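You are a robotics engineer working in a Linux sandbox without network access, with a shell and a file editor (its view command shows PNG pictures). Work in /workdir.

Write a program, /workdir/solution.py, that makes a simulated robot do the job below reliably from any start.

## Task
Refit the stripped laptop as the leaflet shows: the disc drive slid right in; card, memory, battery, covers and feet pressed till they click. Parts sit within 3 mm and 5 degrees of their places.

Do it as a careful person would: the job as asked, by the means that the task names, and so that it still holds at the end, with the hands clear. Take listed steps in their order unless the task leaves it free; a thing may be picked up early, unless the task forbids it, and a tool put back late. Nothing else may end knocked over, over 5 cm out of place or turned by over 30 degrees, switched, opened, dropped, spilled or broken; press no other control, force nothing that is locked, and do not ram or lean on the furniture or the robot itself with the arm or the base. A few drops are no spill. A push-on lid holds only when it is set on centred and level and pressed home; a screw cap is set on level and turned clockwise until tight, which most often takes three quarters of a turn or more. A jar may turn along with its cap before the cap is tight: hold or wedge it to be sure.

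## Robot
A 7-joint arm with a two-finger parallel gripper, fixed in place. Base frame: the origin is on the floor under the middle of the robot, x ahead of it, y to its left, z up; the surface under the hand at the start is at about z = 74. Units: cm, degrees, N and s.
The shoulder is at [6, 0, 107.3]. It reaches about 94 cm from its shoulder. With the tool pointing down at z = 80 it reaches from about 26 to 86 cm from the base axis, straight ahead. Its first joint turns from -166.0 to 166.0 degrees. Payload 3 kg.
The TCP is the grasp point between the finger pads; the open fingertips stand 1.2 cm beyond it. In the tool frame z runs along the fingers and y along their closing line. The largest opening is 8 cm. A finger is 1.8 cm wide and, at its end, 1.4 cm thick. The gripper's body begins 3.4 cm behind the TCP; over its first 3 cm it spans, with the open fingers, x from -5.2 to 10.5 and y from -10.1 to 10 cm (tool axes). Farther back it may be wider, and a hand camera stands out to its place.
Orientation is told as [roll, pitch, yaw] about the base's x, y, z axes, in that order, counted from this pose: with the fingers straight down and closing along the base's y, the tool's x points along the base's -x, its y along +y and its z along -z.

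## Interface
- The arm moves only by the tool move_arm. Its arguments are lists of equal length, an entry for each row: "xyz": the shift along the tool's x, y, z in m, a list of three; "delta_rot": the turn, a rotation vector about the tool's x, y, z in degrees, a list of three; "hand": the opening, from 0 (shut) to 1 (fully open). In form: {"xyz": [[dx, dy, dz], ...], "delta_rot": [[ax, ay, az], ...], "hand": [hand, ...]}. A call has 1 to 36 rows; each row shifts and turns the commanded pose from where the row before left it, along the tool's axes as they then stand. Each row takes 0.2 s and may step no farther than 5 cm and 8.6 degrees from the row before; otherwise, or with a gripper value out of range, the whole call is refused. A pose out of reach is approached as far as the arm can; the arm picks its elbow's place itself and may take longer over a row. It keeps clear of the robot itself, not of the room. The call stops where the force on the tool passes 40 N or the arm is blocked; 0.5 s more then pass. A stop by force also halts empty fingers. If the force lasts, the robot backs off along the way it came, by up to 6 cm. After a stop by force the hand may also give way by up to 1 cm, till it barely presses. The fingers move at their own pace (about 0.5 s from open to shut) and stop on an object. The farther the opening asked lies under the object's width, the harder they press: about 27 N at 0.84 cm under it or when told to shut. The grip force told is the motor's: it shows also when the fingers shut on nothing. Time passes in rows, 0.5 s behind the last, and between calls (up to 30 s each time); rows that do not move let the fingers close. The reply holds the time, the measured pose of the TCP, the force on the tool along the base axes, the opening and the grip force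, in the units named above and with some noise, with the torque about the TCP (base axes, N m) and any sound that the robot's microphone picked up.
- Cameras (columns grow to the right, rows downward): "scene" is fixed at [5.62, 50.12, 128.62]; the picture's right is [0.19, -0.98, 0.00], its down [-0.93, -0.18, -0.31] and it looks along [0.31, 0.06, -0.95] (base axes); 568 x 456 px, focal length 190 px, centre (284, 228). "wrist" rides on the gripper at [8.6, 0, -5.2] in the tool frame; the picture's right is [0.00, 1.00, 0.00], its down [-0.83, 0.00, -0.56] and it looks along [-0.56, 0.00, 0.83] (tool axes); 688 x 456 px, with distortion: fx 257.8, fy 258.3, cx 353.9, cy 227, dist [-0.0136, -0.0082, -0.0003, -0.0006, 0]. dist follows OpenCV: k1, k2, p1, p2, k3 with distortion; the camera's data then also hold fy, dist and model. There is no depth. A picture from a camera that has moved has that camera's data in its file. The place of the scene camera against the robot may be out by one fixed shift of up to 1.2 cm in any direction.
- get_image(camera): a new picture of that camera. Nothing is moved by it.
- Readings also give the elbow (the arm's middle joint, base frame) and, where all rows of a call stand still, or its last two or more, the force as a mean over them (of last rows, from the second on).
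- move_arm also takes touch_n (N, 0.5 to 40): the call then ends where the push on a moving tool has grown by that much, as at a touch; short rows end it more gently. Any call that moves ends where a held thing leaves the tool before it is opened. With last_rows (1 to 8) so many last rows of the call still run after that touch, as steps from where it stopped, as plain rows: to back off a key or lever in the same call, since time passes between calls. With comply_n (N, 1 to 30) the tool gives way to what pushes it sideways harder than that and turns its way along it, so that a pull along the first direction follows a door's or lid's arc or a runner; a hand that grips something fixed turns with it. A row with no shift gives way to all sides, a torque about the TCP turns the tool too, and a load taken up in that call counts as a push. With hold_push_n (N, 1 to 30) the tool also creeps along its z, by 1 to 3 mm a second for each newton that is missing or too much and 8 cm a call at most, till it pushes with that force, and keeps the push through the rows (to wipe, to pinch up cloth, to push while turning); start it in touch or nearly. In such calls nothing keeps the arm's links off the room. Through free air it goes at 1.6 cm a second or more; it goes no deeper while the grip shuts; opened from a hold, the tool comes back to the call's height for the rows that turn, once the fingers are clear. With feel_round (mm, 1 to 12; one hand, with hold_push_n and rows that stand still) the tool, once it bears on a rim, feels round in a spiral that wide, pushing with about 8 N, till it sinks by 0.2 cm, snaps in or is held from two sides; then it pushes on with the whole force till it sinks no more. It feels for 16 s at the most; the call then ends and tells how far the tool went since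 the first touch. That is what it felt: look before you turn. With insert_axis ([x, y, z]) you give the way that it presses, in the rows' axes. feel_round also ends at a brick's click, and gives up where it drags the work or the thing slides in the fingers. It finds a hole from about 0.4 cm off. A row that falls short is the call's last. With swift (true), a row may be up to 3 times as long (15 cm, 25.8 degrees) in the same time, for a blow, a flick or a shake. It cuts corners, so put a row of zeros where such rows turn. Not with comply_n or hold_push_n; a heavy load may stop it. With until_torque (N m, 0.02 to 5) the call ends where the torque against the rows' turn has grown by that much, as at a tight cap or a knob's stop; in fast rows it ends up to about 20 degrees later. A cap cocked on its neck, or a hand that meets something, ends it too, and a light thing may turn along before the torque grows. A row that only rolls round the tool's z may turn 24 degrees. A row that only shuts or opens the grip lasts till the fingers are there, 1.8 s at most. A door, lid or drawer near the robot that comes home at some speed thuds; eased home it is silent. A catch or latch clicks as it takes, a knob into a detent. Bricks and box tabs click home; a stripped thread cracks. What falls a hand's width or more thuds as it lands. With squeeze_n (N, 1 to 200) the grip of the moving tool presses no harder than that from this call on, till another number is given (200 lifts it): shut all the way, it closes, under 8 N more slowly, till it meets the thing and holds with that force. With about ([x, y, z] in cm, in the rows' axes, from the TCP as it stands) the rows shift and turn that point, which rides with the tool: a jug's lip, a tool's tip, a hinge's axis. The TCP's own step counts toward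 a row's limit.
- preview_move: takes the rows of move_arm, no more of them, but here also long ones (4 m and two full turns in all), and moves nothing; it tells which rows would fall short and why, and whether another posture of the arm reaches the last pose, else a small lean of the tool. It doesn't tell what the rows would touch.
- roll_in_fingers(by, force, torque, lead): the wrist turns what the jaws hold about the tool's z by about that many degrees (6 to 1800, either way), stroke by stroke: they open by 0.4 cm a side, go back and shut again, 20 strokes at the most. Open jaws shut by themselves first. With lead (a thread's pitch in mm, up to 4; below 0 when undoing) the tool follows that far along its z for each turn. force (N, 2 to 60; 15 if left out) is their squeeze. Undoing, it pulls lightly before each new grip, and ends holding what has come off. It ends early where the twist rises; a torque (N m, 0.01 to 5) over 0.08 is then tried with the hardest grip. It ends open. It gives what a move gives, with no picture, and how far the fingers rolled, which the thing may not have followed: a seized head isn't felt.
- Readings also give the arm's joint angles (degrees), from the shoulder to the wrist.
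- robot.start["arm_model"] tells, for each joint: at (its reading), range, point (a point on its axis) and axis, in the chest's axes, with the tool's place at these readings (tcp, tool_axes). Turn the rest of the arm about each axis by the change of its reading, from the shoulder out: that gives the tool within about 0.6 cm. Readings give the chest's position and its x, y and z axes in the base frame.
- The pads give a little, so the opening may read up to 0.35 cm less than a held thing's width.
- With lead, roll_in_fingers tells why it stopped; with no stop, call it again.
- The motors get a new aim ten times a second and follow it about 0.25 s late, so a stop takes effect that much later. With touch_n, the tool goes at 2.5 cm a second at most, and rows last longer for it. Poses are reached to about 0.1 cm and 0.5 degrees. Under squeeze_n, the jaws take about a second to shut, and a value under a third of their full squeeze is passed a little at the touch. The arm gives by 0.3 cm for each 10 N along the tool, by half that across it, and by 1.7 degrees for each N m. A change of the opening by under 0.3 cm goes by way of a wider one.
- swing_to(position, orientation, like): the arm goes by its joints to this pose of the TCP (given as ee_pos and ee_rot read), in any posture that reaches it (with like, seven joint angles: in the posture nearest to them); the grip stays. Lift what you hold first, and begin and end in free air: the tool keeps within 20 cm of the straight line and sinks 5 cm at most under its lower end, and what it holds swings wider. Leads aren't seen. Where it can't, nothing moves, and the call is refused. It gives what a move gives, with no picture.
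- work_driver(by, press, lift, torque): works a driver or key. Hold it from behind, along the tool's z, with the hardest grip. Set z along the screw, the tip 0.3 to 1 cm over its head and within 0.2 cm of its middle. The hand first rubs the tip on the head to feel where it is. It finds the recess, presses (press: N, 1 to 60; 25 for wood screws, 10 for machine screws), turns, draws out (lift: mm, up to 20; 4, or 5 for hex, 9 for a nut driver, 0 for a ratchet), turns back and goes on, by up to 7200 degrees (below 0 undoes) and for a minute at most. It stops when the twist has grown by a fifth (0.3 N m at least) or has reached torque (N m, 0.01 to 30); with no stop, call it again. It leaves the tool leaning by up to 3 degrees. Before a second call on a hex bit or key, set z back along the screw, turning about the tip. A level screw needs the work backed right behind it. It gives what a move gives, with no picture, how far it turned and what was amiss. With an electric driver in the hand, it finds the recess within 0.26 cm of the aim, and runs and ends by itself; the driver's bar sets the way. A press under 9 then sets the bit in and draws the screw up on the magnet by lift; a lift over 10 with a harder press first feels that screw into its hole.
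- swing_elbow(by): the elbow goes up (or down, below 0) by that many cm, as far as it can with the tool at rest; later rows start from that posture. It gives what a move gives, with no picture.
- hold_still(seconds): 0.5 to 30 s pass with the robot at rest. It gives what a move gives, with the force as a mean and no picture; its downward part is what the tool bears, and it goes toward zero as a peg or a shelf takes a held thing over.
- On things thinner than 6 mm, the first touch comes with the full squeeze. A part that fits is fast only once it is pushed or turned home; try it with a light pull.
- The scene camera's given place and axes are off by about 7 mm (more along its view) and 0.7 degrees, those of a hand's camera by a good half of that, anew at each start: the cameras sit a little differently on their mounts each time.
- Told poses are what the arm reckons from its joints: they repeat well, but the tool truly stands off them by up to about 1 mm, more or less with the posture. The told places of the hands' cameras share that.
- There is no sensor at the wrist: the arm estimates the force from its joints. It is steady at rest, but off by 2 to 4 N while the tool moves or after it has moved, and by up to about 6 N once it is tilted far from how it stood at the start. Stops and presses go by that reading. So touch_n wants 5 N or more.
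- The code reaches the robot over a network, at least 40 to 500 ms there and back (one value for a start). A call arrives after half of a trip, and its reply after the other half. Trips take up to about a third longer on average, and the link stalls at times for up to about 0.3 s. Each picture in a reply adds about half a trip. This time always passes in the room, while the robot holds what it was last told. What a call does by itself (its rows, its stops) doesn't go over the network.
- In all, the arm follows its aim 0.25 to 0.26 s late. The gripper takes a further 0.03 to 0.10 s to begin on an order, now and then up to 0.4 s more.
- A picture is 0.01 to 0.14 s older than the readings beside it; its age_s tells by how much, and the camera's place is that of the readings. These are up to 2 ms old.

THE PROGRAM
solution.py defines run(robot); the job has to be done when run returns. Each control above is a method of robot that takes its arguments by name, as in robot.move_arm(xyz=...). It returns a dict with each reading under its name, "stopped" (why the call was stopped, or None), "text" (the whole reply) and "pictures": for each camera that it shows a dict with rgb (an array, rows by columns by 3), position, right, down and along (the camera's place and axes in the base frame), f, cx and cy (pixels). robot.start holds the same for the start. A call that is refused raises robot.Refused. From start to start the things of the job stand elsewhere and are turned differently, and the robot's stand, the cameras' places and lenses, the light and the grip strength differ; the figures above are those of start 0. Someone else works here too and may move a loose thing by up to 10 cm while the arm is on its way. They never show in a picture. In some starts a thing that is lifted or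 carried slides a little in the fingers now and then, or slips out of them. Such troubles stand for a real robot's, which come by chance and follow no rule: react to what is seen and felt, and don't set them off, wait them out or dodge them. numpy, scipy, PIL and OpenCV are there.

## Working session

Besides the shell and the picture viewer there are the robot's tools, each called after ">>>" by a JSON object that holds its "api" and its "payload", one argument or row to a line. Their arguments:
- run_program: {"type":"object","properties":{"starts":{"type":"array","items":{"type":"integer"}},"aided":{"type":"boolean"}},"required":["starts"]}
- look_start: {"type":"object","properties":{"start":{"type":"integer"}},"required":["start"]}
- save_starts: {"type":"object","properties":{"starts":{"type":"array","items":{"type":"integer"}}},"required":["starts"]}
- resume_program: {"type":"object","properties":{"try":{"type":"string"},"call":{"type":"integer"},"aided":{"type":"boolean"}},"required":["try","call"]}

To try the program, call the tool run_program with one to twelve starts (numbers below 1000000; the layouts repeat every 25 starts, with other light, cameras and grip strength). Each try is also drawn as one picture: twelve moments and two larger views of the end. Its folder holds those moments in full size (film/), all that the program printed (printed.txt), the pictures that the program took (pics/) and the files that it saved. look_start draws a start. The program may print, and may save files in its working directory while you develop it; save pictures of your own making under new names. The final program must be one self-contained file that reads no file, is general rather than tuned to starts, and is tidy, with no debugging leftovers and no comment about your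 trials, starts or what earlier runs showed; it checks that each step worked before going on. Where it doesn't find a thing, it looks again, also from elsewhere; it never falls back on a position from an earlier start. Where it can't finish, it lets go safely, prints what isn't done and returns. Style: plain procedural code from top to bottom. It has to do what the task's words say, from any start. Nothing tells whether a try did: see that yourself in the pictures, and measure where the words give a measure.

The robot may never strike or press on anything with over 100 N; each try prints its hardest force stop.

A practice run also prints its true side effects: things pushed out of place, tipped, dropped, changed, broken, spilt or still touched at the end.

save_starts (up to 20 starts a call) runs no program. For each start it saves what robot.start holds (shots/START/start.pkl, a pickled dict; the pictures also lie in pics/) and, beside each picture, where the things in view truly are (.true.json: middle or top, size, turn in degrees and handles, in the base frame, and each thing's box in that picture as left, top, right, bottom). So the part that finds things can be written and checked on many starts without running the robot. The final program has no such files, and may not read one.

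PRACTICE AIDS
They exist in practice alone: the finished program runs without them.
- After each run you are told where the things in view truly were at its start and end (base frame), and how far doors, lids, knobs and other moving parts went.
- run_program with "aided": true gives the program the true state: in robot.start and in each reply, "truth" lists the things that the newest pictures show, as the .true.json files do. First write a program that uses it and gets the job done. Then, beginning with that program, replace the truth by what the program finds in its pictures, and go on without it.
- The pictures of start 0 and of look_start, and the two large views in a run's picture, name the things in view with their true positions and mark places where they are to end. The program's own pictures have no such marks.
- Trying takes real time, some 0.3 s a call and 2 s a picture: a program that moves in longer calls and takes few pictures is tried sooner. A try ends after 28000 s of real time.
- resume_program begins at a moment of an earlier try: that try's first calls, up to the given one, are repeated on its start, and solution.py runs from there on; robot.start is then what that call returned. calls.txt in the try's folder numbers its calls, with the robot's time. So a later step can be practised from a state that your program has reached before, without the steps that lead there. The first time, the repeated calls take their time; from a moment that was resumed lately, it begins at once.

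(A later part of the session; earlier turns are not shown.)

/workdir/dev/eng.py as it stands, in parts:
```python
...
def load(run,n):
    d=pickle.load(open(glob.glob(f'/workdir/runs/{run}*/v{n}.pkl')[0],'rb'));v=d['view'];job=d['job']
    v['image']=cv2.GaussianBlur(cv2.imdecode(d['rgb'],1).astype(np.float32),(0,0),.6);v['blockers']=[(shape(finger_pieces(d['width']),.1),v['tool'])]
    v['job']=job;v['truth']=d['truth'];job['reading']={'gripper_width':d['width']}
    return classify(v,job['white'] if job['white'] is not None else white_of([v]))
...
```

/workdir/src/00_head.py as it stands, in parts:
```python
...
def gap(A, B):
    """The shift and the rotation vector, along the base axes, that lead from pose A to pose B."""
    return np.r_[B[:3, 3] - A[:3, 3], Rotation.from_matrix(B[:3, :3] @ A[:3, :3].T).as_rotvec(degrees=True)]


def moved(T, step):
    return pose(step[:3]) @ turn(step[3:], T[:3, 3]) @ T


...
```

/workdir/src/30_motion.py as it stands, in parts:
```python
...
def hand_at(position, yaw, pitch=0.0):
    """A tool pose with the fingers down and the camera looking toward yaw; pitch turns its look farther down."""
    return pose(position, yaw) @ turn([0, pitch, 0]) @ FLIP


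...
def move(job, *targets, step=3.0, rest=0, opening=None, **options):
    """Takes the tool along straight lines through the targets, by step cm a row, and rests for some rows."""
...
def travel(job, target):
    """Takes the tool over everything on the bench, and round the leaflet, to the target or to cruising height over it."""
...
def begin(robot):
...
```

```bash
cd /workdir && cat src/70_drive.py src/90_run.py dev/dbg.py dev/mk.sh dev/mkd.sh dev/cv.py dev/sv.py
```

```text
# ---------------------------------------------------------------- the disc drive

def drive_path(job, start, swung):
    """Poses that lift the drive, turn it by so much and bring it before its bay."""
    mouth = job["laptop"] @ pose([-25.5, -3.6, 2.7], yaw_of(start) + swung - yaw_of(job["laptop"]))
    lifted = pose([*start[:2, 3], mouth[2, 3]], yaw_of(start))
    clear = pose(apply(job["laptop"], [-28, -6, 2.7]), yaw_of(start))
    return [raised(start, 0.8), lifted, clear] + [clear @ pose(yaw=a) for a in np.linspace(0, swung, 12)[1:]] + [mouth]


def plan_drive(job, part):
    """A grip on a tip of the drive's front plate, and the path along which the arm can turn the drive farthest."""
    needed, things = wrap(yaw_of(job["laptop"]) - yaw_of(part["pose"])), things_besides(job, part)
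    ways = [way for way in grasps(part) if abs(way[2][2, 2]) > 0.9999]
    for swung in (needed, needed - 360 * np.sign(needed), needed / 2):
        path = drive_path(job, part["pose"], swung)
        for _, label, grasp, breadth in ways:
            tool = part["pose"] @ grasp
            joints = posture(job, overhead(job, backed(tool, 2.2))) if hand_clear(job, tool, breadth, 2.0, things) else None
            for T in [part["pose"]] + path + [path[-1] @ pose([6, 0, -1])]:
                joints = None if joints is None else solve(job, T @ grasp, joints)
            if joints is not None:
                return label, grasp, breadth, path, swung != needed / 2
    return None


def start_drive(job, part):
    """Takes the drive by its front plate, turns it, and puts its far end into the bay."""
    plan = plan_drive(job, part)
    if plan is None:
        return
    label, grasp, breadth, path, whole = plan
    if not grip(job, part, grasp, breadth, 2.0):
        part["tried"].append(label)
        return
    job["held support"] = 0.5
    if not whole:
        path[-1] = raised(path[-2], -0.9)
    if move(job, *[T @ inverse(job["hold"]) for T in path], step=0.5):
        for x in (-24.2, -23.9, -20.5) if whole else ():
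            if not track_held(job, part, look(job)):
                break
            target = job["laptop"] @ pose([x, -3.6, 1.55]) @ inverse(job["hold"])
            move(job, target, step=0.25, touch_n=6)
    part["pose"] = job["tool"] @ job["hold"]
    let_go(job, 1.5)


def push_drive(job, part):
    """Pushes on the drive's front plate with the sides of the fingers until it is home."""
    front = apply(inverse(job["laptop"]) @ part["pose"], [-6.67, 0, 0])[0]
    for yaw in (0, 180):
        first, last = (job["laptop"] @ hand_at([x, -3.6, 1.8 + TIP], yaw) for x in (front - 1.6, -17.95))
        if reachable(job, first) and reachable(job, last) and travel(job, first):
            move(job, raised(first, 1.8), step=1.0, opening=1.2)
            if move(job, first, step=0.3, touch_n=6):
                near = pose(-0.6 * job["laptop"][:3, 0]) @ last
                if move(job, near, step=0.4, touch_n=7):
                    move(job, last, step=0.1, rest=2)
                move(job, pose(-0.7 * job["laptop"][:3, 0]) @ job["tool"], step=0.4)
            return


def fit_drive(job, part):
    for _ in range(TRIES + 1):
        views = [look_at(job, apply(job["laptop"], [-15, -3.6, 2]), side, 10) for side in (-75, 0)]
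        track_laptop(job, views, parts_besides(job, None))
        if locate(job, part) is None:
            return False
        off = gap(np.eye(4), inverse(seat_of(job, part)) @ part["pose"])
        if off[0] > -12.5 and abs(off[1]) < 0.5 and abs(off[2]) < 0.4 and length(off[3:]) < 5:
            push_drive(job, part)
            views = [look_at(job, apply(job["laptop"], [-19, -3.6, 2]), side, 8) for side in (-100, -50)]
            track_laptop(job, views, parts_besides(job, part))
            return True
        start_drive(job, part)
    return False


# ---------------------------------------------------------------- the job

def run(robot):
    job = begin(robot)
    if not find_laptop(job):
        print("Not done: the laptop wasn't found.")
        return
    survey(job)
    for part in job["parts"]:
        part["fitted"] = fit_drive(job, part) if part["name"] == "drive" else fit_part(job, part)
        if not part["fitted"]:
            break
    look_at(job, job["laptop"][:3, 3], 0, 18, 20)
    missing = [part["name"] for part in job["parts"] if not part["fitted"]]
    print("Not fitted: " + ", ".join(missing) + "." if missing else "All parts are fitted.")


# ======== debug layer
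import pickle,time,os,sys,traceback
np.set_printoptions(suppress=True,linewidth=220,precision=2)
_BASE=['stopped','text','time','ee_pos','ee_rot','contact_force','torque','gripper_width','gripper_force','joint angles','elbow',"joints allow a turn about the tool's z of",'chest position','chest axes','truth','pictures','mean force','stops so far','arm_model']
_D=dict(n=0,depth=0,log=None,job=None,sum=[],t0=time.time())
def _log(*a): print('  '*_D['depth']+' '.join(str(x) for x in a),file=_D['log'],flush=True)
def _rel(T):
    R=inverse(_D['job']['laptop'])@T;return np.r_[R[:3,3],gap(np.eye(4),pose(yaw=-yaw_of(R))@R)[3:5],yaw_of(R)]
def _fmt(x):
    if isinstance(x,np.ndarray) and x.shape==(4,4): return str(_rel(x if x[2,2]>-.3 else x@FLIP))
    if isinstance(x,dict): return x.get('name','v%s'%x.get('id','') if 'image' in x else '')
    if isinstance(x,(list,tuple)): return '('+','.join(_fmt(i) for i in x[:5])+')'
    if isinstance(x,(float,np.floating)): return '%.2f'%x
    return str(x)
class _R:
    def __init__(s,r): s.r=r;s.start=r.start;s.Refused=r.Refused
    def __getattr__(s,n):
        def f(**k):
            try: r=getattr(s.r,n)(**k)
            except s.r.Refused as e: _log('REFUSED',n,str(e)[:200]);raise
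            _D['n']+=1;_D['last']=r
            if time.time()-_D['t0']>LIMIT: raise SystemExit('time limit')
            ex=[(a[:40],str(v)[:110]) for a,v in r.items() if a not in _BASE]+([r['stopped'][:80]] if r.get('stopped') and n!='move_arm' else [])
            if n!='get_image' and(n=='move_arm' or ex):
                L=_D['job']['laptop'];_log('#%d'%_D['n'],n[:2],'t%.0f'%r['time'],_rel(tool_of(r)@FLIP),'F',(np.array(r.get('mean force',r['contact_force']))@L[:3,:3]).round(1),'w',r['gripper_width'],*ex)
            return r
        return f
def _wrap(name,args=True):
    g=globals()[name]
    def f(*a,**k):
        if args:_log(name,*[_fmt(x) for x in a[1:]]);_D['depth']+=1
        try: r=g(*a,**k)
        finally: _D['depth']-=args
        job=_D['job']
        if name=='track_held': _log('held',gap(np.eye(4),FLIP@job['hold']@pose(yaw=-yaw_of(FLIP@job['hold']))),'yaw %.1f'%yaw_of(FLIP@job['hold']),'s %.2f'%job['held support'],'at',_fmt(a[1]['pose']),_fmt(a[2]),r)
        elif name=='track_laptop': _log('laptop',job['laptop'][:3,3],'%.2f'%yaw_of(job['laptop']),'s %.2f'%_D['sup'],_fmt(a[1]),r)
        elif name=='choose_grasp': _log('grasp',None if r is None else (r[0],_fmt(a[1]['pose']@r[1]),r[3],'lift',release_height(job,a[1],r[1],r[2])))
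        elif name=='pin_down': _log('pin',a[1]['name'],_fmt(r),_fmt(a[3]) if len(a[3])<4 else '')
        else: _log('->',name,_fmt(r))
        if name in('grip','put_in','press','set_aside','search','inspect','start_drive','push_drive'): _D['sum'].append(name[:4]+('' if r is True or r is np.True_ else ':'+_fmt(r)))
        return r
    globals()[name]=f
for _n in('find_laptop','survey','search','locate','grip','set_aside','put_in','inspect','press','start_drive','push_drive'):_wrap(_n)
for _n in('track_held','track_laptop','choose_grasp','pin_down','find_leaflet','refit'):_wrap(_n,False)
_fit=fit
def fit(*a,**k):
    r=_fit(*a,**k);_D['sup']=r[1];return r
_travel=travel
def travel(job,T):
    r=_travel(job,T)
    _D['nt']=0 if r else _D.get('nt',0)+1
    if not r:_log('no travel',_fmt(T),job['reading']['stopped'],job['reading']['joint angles'])
    if _D['nt']>8: raise SystemExit('too many failed travels')
    return r
_look=look
def look(job):
    v=_look(job);v['id']=_D['n']
    pickle.dump(dict(view={k:x for k,x in v.items() if k not in('image','colours','blockers')},rgb=cv2.imencode('.png',np.asarray(_D['last']['pictures']['wrist']['rgb'],np.uint8))[1],width=width(job),truth=_D['last'].get('truth'),job={k:x for k,x in job.items() if k not in('robot','views','reading')}),open('v%d.pkl'%_D['n'],'wb'))
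    return v
def run(robot):
    _D['log']=open('log.txt','w');robot=_R(robot);t0=time.time()
    if RESUME:
        job=pickle.load(open(RESUME,'rb'));_D['n']=job.pop('n');job['robot']=robot;_D['job']=job
        for p,(n,s) in zip(job['parts'],STEPS): p['seat']=pose(s)
    else:
        job=_D['job']=begin(robot)
        if not find_laptop(job): print('NO LAPTOP');return
        survey(job);_log('parts',*['\n   %s %s'%(p['name'],_fmt(p['pose'])) for p in job['parts']])
    for i,part in enumerate(job['parts']):
        if part['fitted'] or part.get('skipped') or (ONLY and i not in ONLY): continue
        job['reading']={k:v for k,v in job['reading'].items() if k!='pictures'}
        pickle.dump(dict({k:x for k,x in job.items() if k!='robot'},n=_D['n']),open('job%d_%d.pkl'%(i,_D['n']),'wb'))
        _log('=====',i,part['name'],'call',_D['n']);_D['sum']=[];n0=_D['n']
        part['fitted']=fit_drive(job,part) if part['name']=='drive' else fit_part(job,part)
        part['skipped']=not part['fitted']
        if VERBOSE or not part['fitted'] or len(_D['sum'])>4: print(i,part['name'],n0,'OK' if part['fitted'] else 'FAILED',*_D['sum'][:14])
        if not part['fitted'] and not GO_ON: break
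    look_at(job,job['laptop'][:3,3],0,18,20)
    print('fitted',sum(bool(p['fitted']) for p in job['parts']),'clicks',job['clicks'],'calls',_D['n'],'t',job['reading']['time'],'real %.0f'%(time.time()-t0),'L',job['laptop'][:3,3],'%.2f'%yaw_of(job['laptop']))
LIMIT=900;RESUME=None;ONLY=None;GO_ON=True;VERBOSE=True
#!/bin/bash
cd /workdir; cat src/*.py "$@" > solution.py; python3 -m py_compile solution.py; date
#!/bin/bash
cd /workdir; cat src/*.py dev/dbg.py > solution.py; echo "$1" >> solution.py; python3 -m py_compile solution.py; date
exec(open('/workdir/dev/eng.py').read())
# usage: cv.py run x,y,z half n1 n2 ...   (O=1 draws the parts)
c=eval(sys.argv[2]);h=int(sys.argv[3]);out=[]
for n in sys.argv[4:]:
    v=load(sys.argv[1],n);job=v['job'];items=parts_besides(job,None) if os.environ.get('O') else []
    out.append(label(overlay(v,items,apply(job['laptop'],c),half=(h,int(h*.75)),scale=225/h),n))
save(chunks(out,3))
exec(open('/workdir/dev/eng.py').read())
sc=float(os.environ.get('S',1))
save(chunks([label(overlay(load(sys.argv[1],n),[],scale=sc),n) for n in sys.argv[2:]],int(2/sc)))
```

```bash
cd /workdir && cat dev/eng.py && ls runs && ls runs/014_start21 | grep -v '^v' | head -40 && grep -n "=====" runs/014_start21/log.txt
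```

```text
import glob,pickle,os,sys,time
for f in sorted(glob.glob('/workdir/src/*.py')): exec(compile(open(f).read(),f,'exec'),globals())
np.set_printoptions(suppress=True,linewidth=200,precision=2)
def views21():
    out={}
    for n,v in pickle.load(open('/workdir/dev/views21.pkl','rb')).items():
        K=v['K'];w=make_view(dict(rgb=v['rgb'],f=K[0,0],fy=K[1,1],cx=K[0,2],cy=K[1,2],dist=v['dist'],position=v['C'],right=v['R'][:,0],down=v['R'][:,1],along=v['R'][:,2]))
        c0=pose(v['C0']);c0[:3,:3]=v['R0'];w['tool']=c0@inverse(M0);w['blockers']=[(shape(finger_pieces(8)),w['tool'])];out[n]=w
    return out
M0=pose([8.6,0,-5.2]);a=np.radians(34.25);M0[:3,:3]=np.array([[0,1,0],[-np.cos(a),0,-np.sin(a)],[-np.sin(a),0,np.cos(a)]]).T
def overlay(view,items,centre=None,half=(70,55),scale=3,blockers=(),gamma=.6):
    H,W=view['image'].shape[:2]
    c=np.array([W//2,H//2]) if centre is None else project(view,np.array(centre,float)).round().astype(int)
    if centre is None: half=(W//2-1,H//2-1)
    c=np.clip(c,0,[W-1,H-1])
    im=cv2.getRectSubPix((255*(view['image']/255)**gamma).astype(np.uint8),(2*half[0]+1,2*half[1]+1),(int(c[0]),int(c[1])))
    im=cv2.resize(im,None,fx=scale,fy=scale,interpolation=cv2.INTER_CUBIC if scale>1 else cv2.INTER_AREA)
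    for k,(th,T) in enumerate(items):
        P=apply(T,th['points']);P=P[in_sight(view,P,list(items)+list(blockers))]
        for u in (project(view,P)-c+half+.5)*scale:
            x,y=int(round(u[0])),int(round(u[1]))
            if x>0 and y>0: im[y-1:y+1,x-1:x+1]=[(255,0,0),(255,0,255),(0,255,255)][min(k,2)]
    return im[::-1,::-1].copy()
def save(rows,name='/workdir/dev/a.png'):
    R=[]
    for r in rows:
        h=max(i.shape[0] for i in r);R.append(np.hstack([cv2.copyMakeBorder(i,0,h-i.shape[0],0,2,0) for i in r]))
    w=max(i.shape[1] for i in R);cv2.imwrite(name,np.vstack([cv2.copyMakeBorder(i,0,2,0,w-i.shape[1],0) for i in R])[:,:,::-1])
def chunks(l,n): return [l[i:i+n] for i in range(0,len(l),n)]
def label(im,t): im=np.ascontiguousarray(im); cv2.putText(im,str(t),(3,13),0,.45,(0,0,0),3); cv2.putText(im,str(t),(3,13),0,.45,(255,255,0),1); return im
if os.path.exists('/workdir/dev/a.png'): os.remove('/workdir/dev/a.png')
def line_report(name,thing,pieces,obs,thr=0.025):
    E=[p for p in pieces if p[0]=='edge'];rows={}
    for v,T,bl in obs:
        P,g,o,c,seen=match_edges(v,thing,T,bl,3)
        for l,gi,oi,ci in zip(thing['lines'][seen],g@T[:3,:3],o,c): rows.setdefault(l,[]).append((*gi,oi,ci))
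    for l,r in sorted(rows.items()):
        r=np.array(r);d=np.zeros(3)
        if r[:,4].sum()<12 and r[:,4].mean()>.3:continue
        for s in(4,3,2,1.5,1.5):
            w=trust(r[:,3]-r[:,:3]@d,r[:,4],s);d=np.linalg.solve((r[:,:3].T*w)@r[:,:3]+np.eye(3)*(100+w.sum()*3),(r[:,:3].T*w)@r[:,3])
        sup=np.mean(r[:,4]*np.exp(-(r[:,3]-r[:,:3]@d)**2/1.5))
        if length(d)>thr and len(r)>10: print('  ',name,np.array(E[l][1]),np.array(E[l][2]),'d',d,'n',len(r),'sup %.2f'%sup)

exec(open('/workdir/dev/xlib.py').read())
def survey_of(path):
    S=pickle.load(open(path,'rb'))
    for v in S['views']: v['image']=v['image'].astype(np.float32);v['blockers']=[(shape(finger_pieces(8),.1),v['tool'])]
    T={}
    for tr in S['truth']:
        for t in tr or []: T[(t['name'],round(t['centre'][0]),round(t['centre'][1]))]=t
    S['things']=list(T.values());S['P']=truth_poses(S['things'])
    return S
def load(run,n):
    d=pickle.load(open(glob.glob(f'/workdir/runs/{run}*/v{n}.pkl')[0],'rb'));v=d['view'];job=d['job']
    v['image']=cv2.GaussianBlur(cv2.imdecode(d['rgb'],1).astype(np.float32),(0,0),.6);v['blockers']=[(shape(finger_pieces(d['width']),.1),v['tool'])]
    v['job']=job;v['truth']=d['truth'];job['reading']={'gripper_width':d['width']}
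    return classify(v,job['white'] if job['white'] is not None else white_of([v]))
def rel(job,T):
    R=inverse(job['laptop'])@T;return np.r_[R[:3,3],gap(np.eye(4),pose(yaw=-yaw_of(R))@R)[3:5],yaw_of(R)]
002_start1
004_start2
006_start21
007_start21
008_start21
009_start21
010_start2
011_start21
012_start25
012_start42
012_start44
013_start21
014_start21
015_start21
calls.txt
film
film.png
job0_38.pkl
job10_465.pkl
job11_558.pkl
job12_629.pkl
job1_85.pkl
job2_127.pkl
job3_173.pkl
job4_199.pkl
job5_240.pkl
job6_274.pkl
job7_298.pkl
job8_368.pkl
job9_419.pkl
log.txt
pics
printed.txt
solution.py
58:===== 0 processor call 38
114:===== 1 fan call 85
162:===== 2 heat pipe call 127
216:===== 3 card call 173
245:===== 4 memory call 199
293:===== 5 memory call 240
339:===== 6 disk call 274
367:===== 7 drive call 298
421:===== 8 vented cover call 368
482:===== 9 plain cover call 419
538:===== 10 battery call 465
643:===== 11 foot call 558
725:===== 12 foot call 629
```

```bash
cd /workdir && python3 dev/cv.py 014 3,-7,2.4 130 226 237 240 263 271 274
```

```text
(no output)
```

View /workdir/dev/a.png

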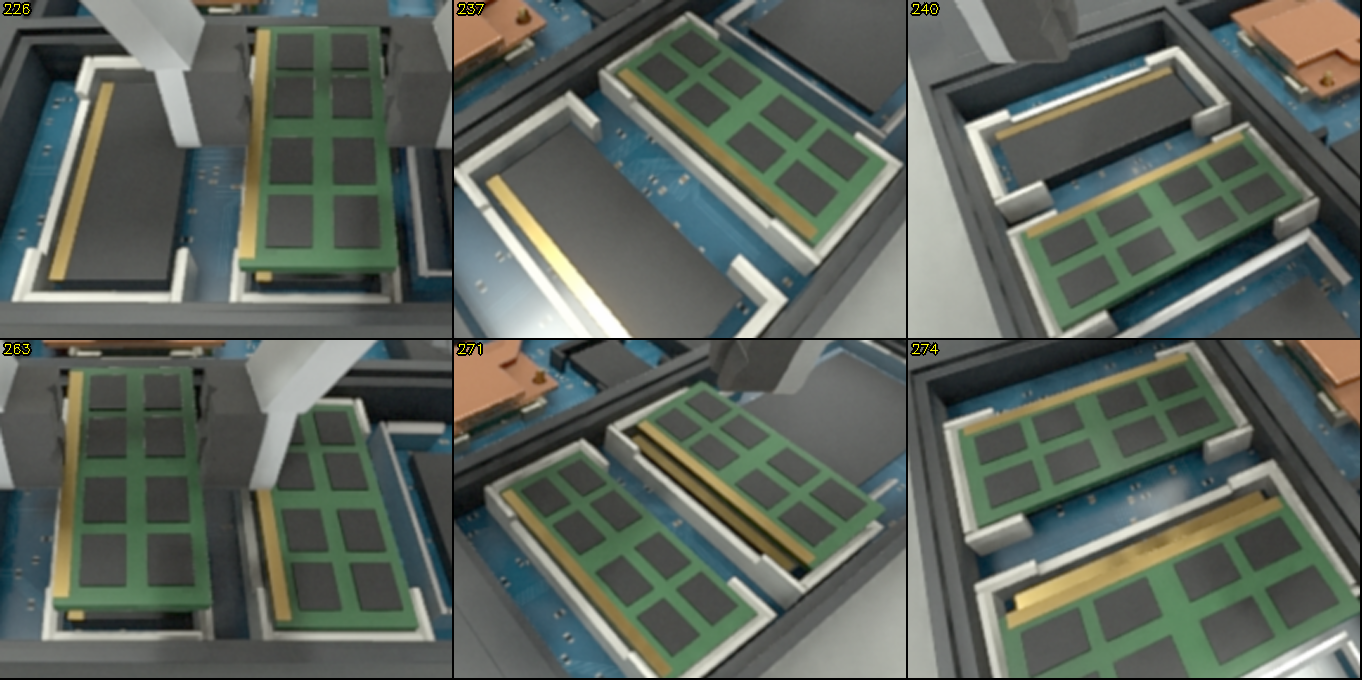

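```bash
cd /workdir && sed -n 245,367p runs/014_start21/log.txt | cut -c1-190
```

```text
===== 4 memory call 199
locate memory
  #200 mo t304 [-10.27  -1.54   7.5    0.67 -19.5   59.87] F [ 0.9 -0.5  1.3] w 3.38
  #206 mo t315 [30.91 -2.83  7.49 -0.1  -0.1  17.85] F [ 0.7 -0.6 -0.8] w 7.97
  #209 mo t319 [30.89 -2.81  7.48  0.2  -0.1  97.75] F [-1.1 -0.2 -0. ] w 7.97
  pin memory ([30.88 -2.89  1.33 -0.49 -0.13 -9.09],0.89) (v207,v210)
-> locate (v207,v210)
grasp (0, '[30.92 -2.67  2.72 -0.13 10.49 80.9 ]', 4.8, 'lift', np.float64(0.24))
grip memory [   8.92  -43.42  -72.63    0.     10.   -179.75] 3.00 4.80
  #212 mo t324 [31.02 -2.25  4.88 -0.2  10.7  80.97] F [-1.7  0.5 -0.9] w 4.78
  -> refit ([30.89 -2.83  1.32 -0.51 -0.13 -9.1 ],0.85)
  #214 mo t325 [30.97 -2.35  4.28 -0.2  10.7  80.97] F [-1.2 -1.4 -1. ] w 4.78
  #215 mo t327 [30.93 -2.58  2.7  -0.2  10.7  80.97] F [-0.2 -1.4  1.6] w 4.78
  #216 mo t328 [30.93 -2.58  2.71 -0.2  10.7  80.97] F [-0.2 -1.4  1.5] w 4.78
  #217 mo t330 [30.93 -2.58  2.7  -0.2  10.7  80.97] F [-0.1 -1.3  1.6] w 2.89
-> grip True
#218 mo t332 [30.93 -2.63  5.21 -0.2  10.7  80.97] F [-0.1 -0.2 -1.7] w 2.89
held [  0.08   0.01  -1.44  -0.24 -10.82   0.  ] yaw -90.6 s 0.77 at [30.88 -2.78  3.77  0.15 -0.46 -9.6 ] v219 True
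put_in memory
  #220 mo t333 [30.92 -2.6   7.46 -0.2  10.7  80.97] F [-0.6  0.1 -1.7] w 2.89
  held [  0.08   0.01  -1.44  -0.33 -11.11  -0.  ] yaw -90.5 s 0.86 at [ 5.25 -7.01  6.06  0.49 -0.23 -0.09] v223 True
  laptop [43.47  8.93 73.98] -90.21 s 0.84 (v223) True
  #224 mo t338 [ 5.21 -6.76  4.87  0.3  11.   90.48] F [-0.4 -0.2  0.5] w 2.89
  #225 mo t339 [ 5.21 -6.78  4.89  0.3  11.1  90.48] F [-0.1 -0.   0.4] w 2.89
  held [  0.06   0.02  -1.43  -0.36 -10.8   -0.  ] yaw -90.5 s 0.82 at [ 5.22 -7.01  3.47 -0.27 -0.02 -0.02] v226 True
  laptop [43.48  8.93 74.  ] -90.14 s 0.85 (v226) True
  #227 mo t340 [ 5.2  -6.8   4.86  0.3  11.1  90.41] F [-0.2 -0.   0.5] w 2.89
  #228 mo t341 [ 5.29 -6.75  4.86  0.49 10.4  90.39] F [ 0.3 -0.2  0.6] w 2.89
  #229 mo t342 [ 5.19 -6.8   4.87  0.3  11.1  90.91] F [ 0.1 -0.4  0.2] w 2.89
  #230 mo t343 [ 5.18 -6.83  4.87  0.1  10.7  90.43] F [-0.4 -1.1  0. ] w 2.89
  #231 mo t345 [ 5.19 -6.81  3.98  0.1  10.6  90.43] F [-1.5  0.1  0.6] w 2.89
  #232 mo t347 [ 5.18 -6.81  3.98  0.4  10.5  90.5 ] F [-0.9  0.2  0.4] w 3.29
  #233 mo t349 [ 5.21 -6.36  6.14  0.4  10.5  90.5 ] F [-0.1 -1.2 -2.3] w 3.29
-> put_in True
inspect memory
  #234 mo t350 [ 5.2  -6.39  7.56  0.4  10.4  90.4 ] F [ 0.4 -2.6 -0.7] w 3.29
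  #236 mo t353 [ 4.85 -4.05  7.49  0.1  -0.1  47.14] F [ 1.2 -1.  -2.1] w 7.99
  #239 mo t358 [  4.84  -4.     7.51  -0.    -0.2  147.04] F [-0.2  0.5 -0.5] w 7.99
  laptop [43.44  8.93 74.  ] -90.15 s 0.80 (v237,v240) True
  -> refit ([ 5.18 -7.02  2.48 -0.28  0.16  0.05],0.84)
  -> refit ([ 5.19 -7.02  2.49 -0.25  0.19  0.04],0.84)
  -> refit ([ 5.18 -7.02  2.48 -0.26  0.18  0.04],0.84)
  -> refit ([ 5.18 -7.02  2.49 -0.31  0.17  0.06],0.84)
  -> refit ([ 5.18 -7.02  2.49 -0.28  0.25  0.06],0.84)
  -> refit ([ 5.18 -7.02  2.48 -0.28  0.08  0.05],0.84)
-> inspect [-0.02 -0.02  0.18 -0.26  0.18  0.04]
press memory
-> press False
===== 5 memory call 240
locate memory
  #242 mo t362 [23.55 -3.38  7.49  0.1   0.1  26.95] F [-0.1  0.1  0.1] w 7.99
  #245 mo t367 [ 23.58  -3.4    7.48  -0.1    0.   106.65] F [-1.2  0.6 -0.2] w 7.99
  pin memory ([23.58 -3.38  1.35 -0.52  0.02  6.02],0.89) (v243,v246)
-> locate (v243,v246)
grasp (0, '[23.55 -3.15  2.75  0.02 10.52 96.02]', 4.8, 'lift', np.float64(0.0))
grip memory [   8.83  -43.42  -72.6     0.     10.   -179.85] 3.00 4.80
  #248 mo t371 [23.53 -2.7   4.91  0.2  10.4  95.93] F [-0.6  1.1 -1.2] w 4.78
  -> refit ([23.58 -3.38  1.35 -0.53  0.02  6.08],0.86)
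  #250 mo t372 [23.53 -2.89  4.31  0.2  10.4  95.93] F [-0.2  0.8 -0.8] w 4.78
  #251 mo t374 [23.53 -3.14  2.71  0.2  10.4  96.03] F [-0.   0.5 -1.6] w 4.78
  #252 mo t376 [23.53 -3.14  2.72  0.2  10.4  95.93] F [-0.1  0.5 -1.5] w 4.78
  #253 mo t376 [23.55 -3.16  2.72 -0.2  10.7  95.87] F [-0.   0.2 -1.4] w 4.78
  #254 mo t377 [23.54 -3.14  2.84  0.1  10.4  96.44] F [ 0.  -0.2 -0.5] w 4.78
  #255 mo t378 [23.54 -3.13  2.74  0.1  10.5  96.44] F [ 0.1 -0.1 -1.2] w 4.78
  #256 mo t380 [23.59 -3.15  2.75  0.1  10.5  96.04] F [ 0.3 -0.3 -0.9] w 2.89
-> grip True
#257 mo t382 [23.56 -3.18  5.2   0.1  10.5  96.04] F [-0.6  0.3 -1.7] w 2.89
held [  0.13   0.01  -1.43  -0.4  -10.35  -0.  ] yaw -90.2 s 0.78 at [23.59 -3.35  3.74 -0.13 -0.31  5.84] v258 True
put_in memory
  #259 mo t383 [23.58 -3.14  7.48  0.1  10.5  96.04] F [ 0.3 -0.5 -0.3] w 2.89
  held [  0.14   0.01  -1.44  -0.72 -10.35   0.  ] yaw -90.3 s 0.83 at [ 0.6  -6.98  6.06  0.06 -0.23  0.06] v261 True
  laptop [43.45  8.93 74.  ] -90.12 s 0.79 (v261) True
  #262 mo t387 [ 0.65 -6.88  4.88  0.49 10.3  90.28] F [-1.8  0.5  0.7] w 2.89
  held [  0.15   0.01  -1.43  -1.07 -10.54   0.  ] yaw -90.3 s 0.83 at [ 0.65 -7.    3.42  0.27 -0.59  0.  ] v263 True
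  laptop [43.47  8.91 74.  ] -90.14 s 0.79 (v263) True
  #264 mo t388 [ 0.66 -6.89  4.89  1.19 10.4  90.33] F [-2.6  0.5  0.2] w 2.89
  #265 mo t391 [ 0.6  -6.83  3.77  1.19 10.4  90.43] F [-2.6  1.3 -1.6] w 2.89 ('heard', 'snap') ('stopped in row 10', "the force on the tool changed by as much as was asked; the commanded p
  #266 mo t393 [ 0.59 -6.83  3.77  1.19 10.4  90.43] F [-1.6  0.6  0.3] w 3.27
  #267 mo t394 [ 0.67 -6.46  5.97  1.19 10.4  90.43] F [ 0.1 -1.4 -0.3] w 3.27
-> put_in True
inspect memory
  #268 mo t396 [ 0.67 -6.48  7.55  1.19 10.4  90.43] F [ 0.6 -1.6 -0.2] w 3.27
  #270 mo t399 [-0.2  -4.11  7.45  0.1   0.   55.34] F [-2.2 -1.5 -0.7] w 7.99
  #273 mo t403 [ -0.14  -4.05   7.49   0.1   -0.2  155.14] F [-1.7 -1.4 -2. ] w 7.99
  laptop [43.44  8.94 74.  ] -90.15 s 0.78 (v271,v274) True
  -> refit ([ 0.56 -7.01  2.38 -0.35 -0.    0.06],0.85)
  -> refit ([ 0.64 -7.02  2.63  1.76 -0.24  0.89],0.42)
  -> refit ([ 0.58 -7.    2.41  1.    0.08 -0.44],0.69)
  -> refit ([ 0.56 -7.01  2.39 -0.45  0.16  0.05],0.85)
  -> refit ([ 0.57 -7.03  2.5  -0.25  6.19  0.13],0.56)
  -> refit ([ 0.56 -7.01  2.39 -0.4  -0.85 -0.03],0.78)
-> inspect [-0.04 -0.01  0.08 -0.35 -0.    0.06]
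press memory
-> press False
===== 6 disk call 274
locate disk
  #277 mo t409 [38.23 -2.69  7.76 -0.2   0.4  10.06] F [-0.4 -0.9 -1.6] w 7.99
  #280 mo t413 [38.21 -2.69  7.75  0.1   0.5  89.95] F [-0.  -1.2 -1.5] w 7.99
  pin disk ([38.21 -2.71  1.36  0.47  0.29 89.88],0.85) (v278,v281)
-> locate (v278,v281)
grasp (0, '[38.23 -2.49  3.22  0.48 10.29 89.93]', 7.2, 'lift', np.float64(0.4))
grip disk [  9.06 -43.2  -72.13  -0.    10.    90.15] 5.40 7.20
  #283 mo t418 [38.28 -2.09  5.44  0.4  10.3  89.82] F [ 0.6  0.3 -0.7] w 7.21
  -> refit ([38.19 -2.73  1.35  0.47  0.29 89.88],0.82)
  #285 mo t419 [38.23 -2.16  4.81  0.4  10.3  89.82] F [ 0.1  0.1 -0.6] w 7.21
  #286 mo t420 [38.23 -2.15  4.83  0.4  10.3  89.82] F [-0.   0.2 -0.5] w 7.21
  #287 mo t421 [38.25 -2.3   4.73  0.4  10.3  89.82] F [-0.2 -0.4  0.1] w 7.21
  #288 mo t422 [38.21 -2.25  4.78  0.69 10.1  90.19] F [ 0.  -0.9  0.2] w 7.21
  #289 mo t424 [38.15 -2.48  3.28  0.69 10.1  90.19] F [-0.4  0.9 -0.1] w 7.21
  #290 mo t425 [38.15 -2.49  3.27  0.69 10.1  90.19] F [-0.4  1.   0.2] w 7.21
  #291 mo t426 [38.24 -2.53  3.16  0.2  10.4  89.74] F [-0.9  0.7 -0.3] w 7.21
  #292 mo t427 [38.23 -2.55  3.27  0.2  10.4  89.64] F [-0.6  0.5  0.1] w 7.21
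  #293 mo t428 [38.19 -2.52  3.17  0.69 10.1  90.19] F [-0.2 -0.6 -0.6] w 7.21
  #294 mo t429 [38.2  -2.5   3.22  0.69 10.1  90.19] F [ 0.1 -0.9 -1. ] w 5.29
-> grip True
#295 mo t431 [38.21 -2.48  5.69  0.69 10.1  90.19] F [ 0.5 -0.4 -2.1] w 5.29
held [ 0.13 -0.01 -1.86 -0.82 -9.99  0.  ] yaw -0.4 s 0.76 at [38.24 -2.66  3.8  -0.17  0.12 89.8 ] v296 True
put_in disk
  #297 mo t433 [38.18 -2.5   7.46  0.69 10.1  90.19] F [ 0.2  1.1 -1.5] w 4.29
  #298 sw t434 [37.96 -2.44  7.48  0.69 10.1  88.99] F [-1.1  0.6 -0.8] w 0.0 the held thing left the tool; the commanded pose is now the measured one
  no travel [11.8  -7.01  3.92  0.82  9.99  0.43] the held thing left the tool; the commanded pose is now the measured one [-37.9, 16.7, -0.9, 139.9, -10.0, 32.3, -28.8]
-> put_in False
===== 7 drive call 298
```

```bash
cd /workdir && sed -n 216,245p runs/014_start21/log.txt | cut -c1-200; sed -n 643,725p runs/014_start21/log.txt | cut -c1-170 | head -60
```

```text
===== 3 card call 173
locate card
  #176 mo t267 [ 39.03 -12.09   7.52   0.     0.1    0.15] F [ 0.6  0.6 -2.1] w 7.99
  #179 mo t271 [ 39.04 -12.07   7.52   0.     0.2   79.95] F [ 0.3 -0.1 -0.4] w 7.99
  pin card ([ 39.06 -12.1    1.34  -0.77  -0.36  -0.09],0.91) (v177,v180)
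-> locate (v177,v180)
grasp (0, '[ 39.05 -12.5    2.83  -0.36 -19.23  89.97]', 4.5, 'lift', np.float64(0.0))
grip card [   9.56  -43.41  -72.53   -0.    -20.   -179.75] 2.70 4.50
  #182 mo t277 [ 38.99 -13.2    4.97  -0.38 -19.3   89.88] F [ 0.9 -1.4 -1.4] w 4.48
  -> refit ([ 39.05 -12.08   1.34  -0.76  -0.35  -0.14],0.86)
  #184 mo t278 [ 39.01 -12.98   4.38  -0.38 -19.3   89.88] F [ 0.5 -1.1 -0.5] w 4.48
  #185 mo t279 [ 39.   -13.     4.37  -0.38 -19.3   89.88] F [ 0.6 -1.2 -0.5] w 4.48
  #186 mo t281 [ 39.05 -12.45   2.82  -0.38 -19.3   89.88] F [-0.3 -1.2 -0.2] w 4.48
  #187 mo t282 [ 39.06 -12.46   2.83  -0.38 -19.3   89.88] F [-0.1 -1.2 -0.5] w 4.48
  #188 mo t284 [ 39.06 -12.46   2.83  -0.38 -19.3   89.88] F [ 0.1 -1.1 -0.5] w 2.59
-> grip True
#189 mo t285 [ 39.01 -12.48   5.31  -0.38 -19.3   89.88] F [-0.2 -0.8 -1.6] w 2.59
held [-0.1   0.01 -1.51 -0.68 19.75  0.  ] yaw -89.6 s 0.89 at [ 39.06 -12.08   3.86  -0.48  -1.06   0.11] v190 True
put_in card
  #191 mo t287 [ 39.01 -12.5    7.48  -0.38 -19.3   89.88] F [-1.2 -0.9 -2.2] w 2.59
  no travel [  6.32  -0.72   3.65   0.68 -19.75  89.62] None [-21.2, 10.2, -23.4, 154.2, 83.9, 16.9, -124.8]
-> put_in False
set_aside card
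  no travel [ -9.68  -0.92   4.73   0.68 -19.75  89.62] None [-21.2, 10.2, -23.4, 154.2, 83.9, 16.9, -124.8]
  #196 mo t298 [ -9.84  -0.84   5.72   0.67 -19.5   59.77] F [0.3 0.2 0.3] w 2.59
  #197 mo t300 [ -9.88  -0.87   4.74   0.67 -19.5   59.77] F [ 0.8 -0.8  0. ] w 2.59
  #198 mo t302 [ -9.89  -0.87   4.75   0.67 -19.5   59.77] F [ 0.6 -0.5  0.4] w 3.38
  #199 mo t303 [-10.27  -1.56   6.86   0.67 -19.5   59.77] F [-0.4 -0.4  0.4] w 3.38
-> set_aside True
===== 4 memory call 199
===== 11 foot call 558
locate foot
  #559 mo t798 [-0.01  9.01  7.49 -0.1  -0.1  90.07] F [-0.3 -0.5 -0.4] w 0.0
  #562 mo t802 [ 45.96 -10.15   7.45  -0.2   -0.1   -3.53] F [ 0.2  0.  -0.7] w 7.99
  #565 mo t807 [ 46.   -10.1    7.47   0.1    0.    76.37] F [-1.9 -1.4 -1.9] w 7.99
  pin foot ([ 45.97 -10.02  -0.04  -0.5    0.15 134.08],0.70) (v563,v566)
-> locate (v563,v566)
grasp (0, '[ 45.95 -10.03   1.84  -0.15  -0.5   44.08]', 4.2, 'lift', np.float64(0.0))
grip foot [   9.35  -43.24  -72.15    0.      0.   -179.43] 2.40 4.20
  #568 mo t811 [ 45.88 -10.06   3.97  -0.2   -0.4   43.97] F [-0.5  0.3  0.7] w 4.21
  -> refit ([ 45.94 -10.05  -0.04   0.5   -0.15 -45.97],0.74)
  #570 mo t813 [ 45.9  -10.08   3.44  -0.2   -0.4   43.97] F [-1.1  0.2  0.8] w 4.21
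  #571 mo t815 [ 45.87 -10.07   1.81  -0.2   -0.4   43.97] F [0.1 0.  0.2] w 4.21
  #572 mo t816 [ 45.87 -10.07   1.84  -0.2   -0.4   43.97] F [0.2 0.1 0.2] w 4.21
  #573 mo t817 [ 46.01 -10.07   1.81  -0.2   -0.4   43.97] F [ 0.5  0.  -0.2] w 4.21
  #574 mo t818 [ 45.93 -10.01   1.83  -0.2   -0.4   43.97] F [ 0.4 -0.3  0.7] w 4.21
  #575 mo t819 [ 45.88 -10.09   1.84  -0.2   -0.5   43.97] F [0.9 0.  0.5] w 4.21
  #576 mo t820 [ 45.88 -10.06   1.84  -0.1   -0.8   44.37] F [ 1.1 -0.3 -0.1] w 2.32
-> grip True
#577 mo t822 [ 45.87 -10.04   4.37  -0.1   -0.8   44.37] F [ 0.1  1.1 -0.2] w 2.32
held [ 0.14 -0.01 -1.87  0.14 -0.77  0.  ] yaw -90.0 s 0.48 at [ 46.06  -9.99   2.47   1.65   0.04 -45.62] v578 True
put_in foot
  #579 mo t824 [ 45.87 -10.08   7.41  -0.1   -0.8   44.37] F [-1.1  1.2 -0.3] w 2.32
  held [ 0.08  0.01 -1.88  0.18 -1.66 -0.  ] yaw -90.0 s 0.43 at [13.59  8.71  5.6   1.04  0.08  0.07] v582 True
  laptop [43.37  8.94 74.03] -90.64 s 0.82 (v582) True
  #583 mo t830 [13.5   8.74  5.37 -0.2   1.3  90.25] F [ 0.8 -1.7 -0.9] w 2.32
  #584 mo t831 [13.52  8.76  5.38  0.1   1.7  90.14] F [ 0.8 -0.9 -0.8] w 2.32
  #585 mo t832 [13.42  8.8   5.25 -0.2   1.9  89.75] F [-0.8 -0.  -0.8] w 2.32
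  #586 mo t833 [13.58  8.83  5.38 -0.2   1.9  89.75] F [-1.   0.1 -1.1] w 2.32
  held [ 0.06  0.01 -1.89  0.25 -2.17 -0.  ] yaw -90.1 s 0.56 at [13.59  8.81  3.48  0.28  0.03 -0.28] v587 True
  laptop [43.4   8.95 74.02] -90.52 s 0.84 (v587) True
  #588 mo t834 [13.53  8.84  5.37 -0.2   1.9  90.22] F [-1.4 -0.  -1.2] w 2.32
  #589 mo t835 [13.51  8.85  5.36 -0.4   2.6  90.23] F [-0.6 -0.  -1.4] w 2.32
  #590 mo t836 [13.5   8.76  5.28 -0.2   1.9  89.62] F [-0.5  2.1 -1. ] w 2.32
  #591 mo t837 [13.52  8.76  5.4   0.1   2.3  90.12] F [-1.   1.4 -0.6] w 2.32
  #592 mo t839 [13.49  8.76  4.77  0.1   2.2  90.12] F [-1.4  1.1  0.2] w 2.32 ('heard', 'snap') ('stopped in row 6', "the force on the tool changed by as much as was ask
  #593 mo t840 [13.54  8.93  5.43 -0.6   2.1  90.23] F [ 0.8  1.  -1. ] w 2.32 ('heard', 'pop')
  held [ 0.07  0.01 -1.89  0.31 -2.32  0.  ] yaw -90.1 s 0.56 at [13.53  8.88  3.51  0.21 -0.34  0.11] v594 True
  laptop [43.39  8.95 74.02] -90.53 s 0.84 (v594) True
  #595 mo t842 [13.53  8.93  5.43 -0.6   2.1  90.24] F [ 0.9  0.9 -0.6] w 2.32
  #596 mo t843 [13.5   8.9   5.31 -0.4   2.6  90.24] F [0.7 0.7 0.1] w 2.32
  #597 mo t844 [13.5   8.91  5.32 -0.4   2.5  90.24] F [ 0.6  1.1 -0.1] w 2.32
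  #598 mo t845 [13.5   8.88  5.19 -0.4   2.6  90.24] F [ 0.9 -0.1  0.9] w 2.32 ('stopped in row 5', "the force on the tool changed by as much as was asked; the commanded 
  #599 mo t846 [13.48  8.99  5.28 -0.2   1.9  89.73] F [ 0.5  1.4 -1.3] w 2.32
  held [ 0.07  0.01 -1.89  0.27 -2.5   0.  ] yaw -90.1 s 0.53 at [13.49  8.97  3.41  0.64  0.05 -0.32] v600 True
  laptop [43.39  8.95 74.03] -90.47 s 0.84 (v600) True
  #601 mo t848 [13.53  8.81  5.29 -0.2   1.9  89.67] F [ 0.7  2.6 -0.9] w 2.32
  #602 mo t848 [13.46  8.76  5.29 -0.4   2.6  90.18] F [0.8 2.7 0.2] w 2.32
  #603 mo t849 [13.45  8.75  5.43 -0.4   2.6  90.18] F [0.6 2.5 0.7] w 2.32
  #604 mo t850 [13.56  8.67  5.28 -0.4   2.6  90.18] F [-0.3  3.   0.1] w 2.32
  #605 mo t852 [13.5   8.75  4.77 -0.3   2.4  90.17] F [0.2 2.4 0.4] w 2.32 ('heard', 'snap') ('stopped in row 6', "the force on the tool changed by as much as was asked;
  #606 mo t854 [13.53  8.73  5.35 -0.1   2.9  90.17] F [-1.1  1.3 -0.1] w 2.32 ('heard', 'pop')
  held [ 0.05  0.01 -1.88  0.33 -0.8  -0.  ] yaw -90.1 s 0.60 at [13.55  8.66  3.45 -2.06  0.25  0.07] v607 True
  laptop [43.38  8.9  74.02] -90.54 s 0.84 (v607) True
  #608 mo t855 [13.62  8.72  5.37 -0.1   1.1  89.74] F [-0.2  1.1  0.4] w 2.32
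  #609 mo t856 [13.6   8.71  5.36 -0.3   0.6  90.24] F [1.1 1.3 0.1] w 2.32
  #610 mo t857 [13.56  8.83  5.25 -0.3   0.7  90.24] F [0.7 0.6 0.3] w 2.32
  #611 mo t858 [13.58  8.83  5.35 -0.3   0.7  90.24] F [0.8 0.9 0.1] w 2.32
  #612 mo t860 [13.57  8.82  5.2  -0.3   0.7  90.24] F [-0.3 -0.8  1.7] w 2.32 ('stopped in row 5', "the force on the tool changed by as much as was asked; the commanded 
  #613 mo t860 [13.56  8.77  5.26 -0.5   1.2  89.95] F [-0.9  0.1 -1. ] w 2.32
```

```bash
cd /workdir && cat dev/xlib.py; cat dev/tab2.py; ls shots | head -50; python3 - <<'E'
import pickle
s=pickle.load(open('/workdir/shots/21/start.pkl','rb'))
print(s['arm_model'])
E
```

```text
import pickle,time
np.set_printoptions(suppress=True,linewidth=200,precision=2)
BASE=['stopped','text','time','ee_pos','ee_rot','contact_force','torque','gripper_width','gripper_force','joint angles','elbow',"joints allow a turn about the tool's z of",'chest position','chest axes','truth','pictures','mean force','stops so far','arm_model']
TN={'laptop processor':'processor','heat pipe':'heat pipe','laptop fan':'fan','small solid-state disk':'disk','slim disc drive':'drive','wireless card':'card','laptop memory stick':'memory','long battery pack':'battery','vented bay cover':'vented cover','plain bay cover':'plain cover','push-in foot':'foot','stripped laptop':'laptop'}
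def truth_poses(T):
    o={}
    for t in T:
        if t['name'] in TN:
            P=pose([*t['centre'][:2],t['centre'][2]-t['size'][2]/2 if t['tilt'] else t['foot_top_z'][0]],t['yaw'])
            if t['name']=='heat pipe':P=P@pose([-5.24,-.63,0])
            o.setdefault(TN[t['name']],[]).append(P)
    return o
def say(job,tag):
    r=job['reading'];L=job['laptop']
    print(tag,apply(inverse(L),r['ee_pos']),'e',gap(job['aim'],job['tool']),'F',(force(job)@L[:3,:3]).round(1),'w',r['gripper_width'],r['gripper_force'],[(k[:30],str(v)[:90]) for k,v in r.items() if k not in BASE])
def keep(view,name): pickle.dump(dict(view,image=view['image'].round().astype(np.uint8)),open(f'w_{name}.pkl','wb'));return view
def travel0(job,T):
    z=job['laptop'][2,3]+8
    if job['aim'][2,3]<z-1: move(job,raised(job['aim'],z-job['aim'][2,3]))
    U=raised(T,max(0,z-T[2,3]));A=job['aim'];n=int(length(gap(A,U)[:3])//35)+1
    for i in range(1,n+1):
        W=moved(A,gap(A,U)*i/n);q=posture(job,W)
        if q is None or not swing(job,W,q): print('no swing',i,n)
    if T[2,3]<z: move(job,T)
def setup(robot):
    job=begin(robot);P=truth_poses(robot.start['truth']);L=P['heat pipe'][0]@pose([31.3+5.24,-15.25+.63,-1.3]);job['laptop']=L;vs=[]
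    for p,y,pi in (([5,-2,9],90,0),([7,-3,9],0,0),([1,-3,9],175,0),([0,2,15],90,20)):
        travel0(job,L@hand_at(p,y,pi));move(job,rest=1);vs.append(look(job))
    mount_from_fingers(job,vs);print('mount0',gap(job['told mount'],job['mount']))
    job['laptop']=calibrate(job,vs,L);print('mount',gap(job['told mount'],job['mount']),'laptop',gap(L,job['laptop']))
    return job,P
import json,pickle,numpy as np,collections
for s in range(25):
    T=json.load(open(f'shots/{s}/pics/000_scene.true.json'))['things']
    d=pickle.load(open(f'shots/{s}/start.pkl','rb'))
    H=[t for t in T if t['name']=='heat pipe'][0]
    a=np.radians(H['yaw']);R=np.array([[np.cos(a),np.sin(a)],[-np.sin(a),np.cos(a)]])
    L=np.array(H['centre'][:2])-R.T@[-31.3,15.25]
    b=R@(np.array([6,0])-L)
    o=f'{s} sh({b[0]:.0f},{b[1]:.0f})'
    for t in T:
        p=R@(np.array(t['centre'][:2])-L); y=int((t['yaw']-H['yaw']+180)%360-180)
        n={'slim disc drive':'D','long battery pack':'B','push-in foot':'F'}.get(t['name'])
        if not n and t['name'] not in('leaflet','stripped laptop') and (t['tilt']>1 or t['foot_top_z'][0]<75.2): n=t['name'].split()[1][:3]
        if n: o+=f" {n}({p[0]:.1f},{p[1]:.1f},{y}"+(f",t{t['tilt']},z{t['centre'][2]-74:.1f}" if t['tilt'] or len(n)>1 else '')+')'
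    print(o)
for s in range(0,25,3):
    d=pickle.load(open(f'shots/{s}/start.pkl','rb'));w=d['pictures']['wrist'];print({k:w.get(k) for k in('f','fy','cx','cy','dist','model')},w['rgb'].shape,(w['position']-d['ee_pos']).round(2),w['along'],'dist' in d['pictures']['scene'])
0
1
10
11
12
121
13
14
146
15
16
17
171
18
19
196
2
20
21
22
221
23
24
3
4
46
5
6
7
71
8
9
96
{'at': [-10.98, -21.06, -6.8, 140.99, -2.7, 59.99, -15.95], 'range': [[-164.0, 164.0], [-99.0, 99.0], [-164.0, 164.0], [6.0, 174.0], [-164.0, 164.0], [-33.0, 179.0], [-209.0, 119.0]], 'point': [[6.0, 0.0, 0.0], [6.0, 0.0, 0.0], [-5.15, 2.16, 29.49], [2.17, -0.25, 32.43], [38.0, -10.9, 20.35], [38.0, -10.9, 20.35], [46.46, -13.3, 9.64]], 'axis': [[0.0, 0.0, 1.0], [0.1905, 0.9817, 0.0], [-0.3527, 0.0684, 0.9332], [0.2977, 0.9537, 0.0426], [0.8325, -0.2375, -0.5005], [0.2753, 0.9613, 0.0017], [0.0, 0.0018, -1.0]], 'slides': [False, False, False, False, False, False, False], 'tcp': [46.46, -13.28, -0.36], 'tool_axes': [[-1.0, 0.0006, 0.0], [0.0006, 1.0, 0.0018], [0.0, 0.0018, -1.0]]}
```

```bash
cd /workdir && cat dev/e9.py; head -c 3500 runs/015_start21/printed.txt
```

```text
import pickle
np.set_printoptions(suppress=True,linewidth=200,precision=3)
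def run(robot):
    job=begin(robot);rng=np.random.default_rng(0);out={};log=[]
    def rec(k,T): out.setdefault(k,[]).append(gap(T,job['tool']));log.append((k,T,job['aim'],job['tool'],job['reading']['joint angles']))
    for r,yaw in((34,0),(44,80),(58,-60)):
        T0=hand_at([*(job['shoulder'][:2]+[r,3]),82.5],yaw);travel(job,T0)
        for i in range(7):
            def new(): return moved(T0,rng.normal(0,1,6)*[.1,.1,.05,.3,.3,.5])
            T=new();move(job,T);rec('A direct',T)
            T=new();move(job,moved(T,[.5,.5,.5,2,2,3]),T,step=.5);rec('B detour',T)
            move(job,raised(T,-1.5),step=.15);rec('B down slow',raised(T,-1.5))
            T=new();move(job,moved(T,[1,1,1,4,4,6]),T,step=2);rec('C big fast',T)
            e=gap(job['tool'],T);U=moved(T,e);move(job,moved(U,[1,1,1,4,4,6]),U,step=2);rec('C again',T)
            move(job,raised(U,-1.5),step=.5);rec('C down fast',raised(T,-1.5))
            T=new();move(job,moved(T,[.4,.4,1.5,1.5,1.5,2]),moved(T,[0,0,.3,0,0,0]),T,step=.3);rec('D glide',T)
            move(job,rest=5);rec('D rest',T)
    for k,v in out.items(): print(k,'mean',np.mean(v,0),'sd',np.std(v,0))
    pickle.dump(log,open('log.pkl','wb'))
A direct mean [ 0.003 -0.017  0.023  0.064 -0.014  0.029] sd [0.072 0.055 0.07  0.167 0.141 0.157]
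B detour mean [-0.002  0.003  0.031  0.099 -0.075  0.076] sd [0.066 0.056 0.068 0.132 0.122 0.142]
B down slow mean [ 0.025 -0.006  0.019  0.065 -0.036  0.128] sd [0.057 0.041 0.083 0.132 0.11  0.162]
C big fast mean [ 0.024  0.003  0.039  0.012 -0.017  0.075] sd [0.065 0.05  0.079 0.115 0.138 0.098]
C again mean [-0.026 -0.008 -0.004  0.037 -0.034 -0.064] sd [0.035 0.039 0.039 0.179 0.145 0.164]
C down fast mean [-0.014 -0.009 -0.014  0.05   0.02   0.003] sd [0.036 0.031 0.052 0.159 0.141 0.178]
D glide mean [ 0.01  -0.026  0.015  0.118 -0.01   0.078] sd [0.078 0.039 0.08  0.159 0.097 0.115]
D rest mean [ 0.008 -0.026  0.02   0.121 -0.002  0.088] sd [0.08  0.039 0.075 0.158 0.102 0.124]
```

```bash
cd /workdir && cat > dev/e10.py <<'E'
np.set_printoptions(suppress=True,linewidth=250,precision=2)
def run(robot):
    job=begin(robot)
    T0=hand_at([*(job['shoulder'][:2]+[44,0]),84.5],0);travel(job,T0);move(job,rest=2)
    for ax,d in((5,.1),(1,.025),(2,.025),(0,.025)):
        seq=list(range(1,9))+list(range(7,-1,-1))+[1,0,1,2,1,0];o=[]
        for k in seq:
            s=np.zeros(6);s[ax]=k*d;move(job,moved(T0,s));o.append(gap(T0,job['tool'])[ax])
        print(ax,'cmd',np.array(seq)*d);print('  got',np.array(o))
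E
dev/mk.sh dev/e10.py
```

```text
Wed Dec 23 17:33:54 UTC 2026
```

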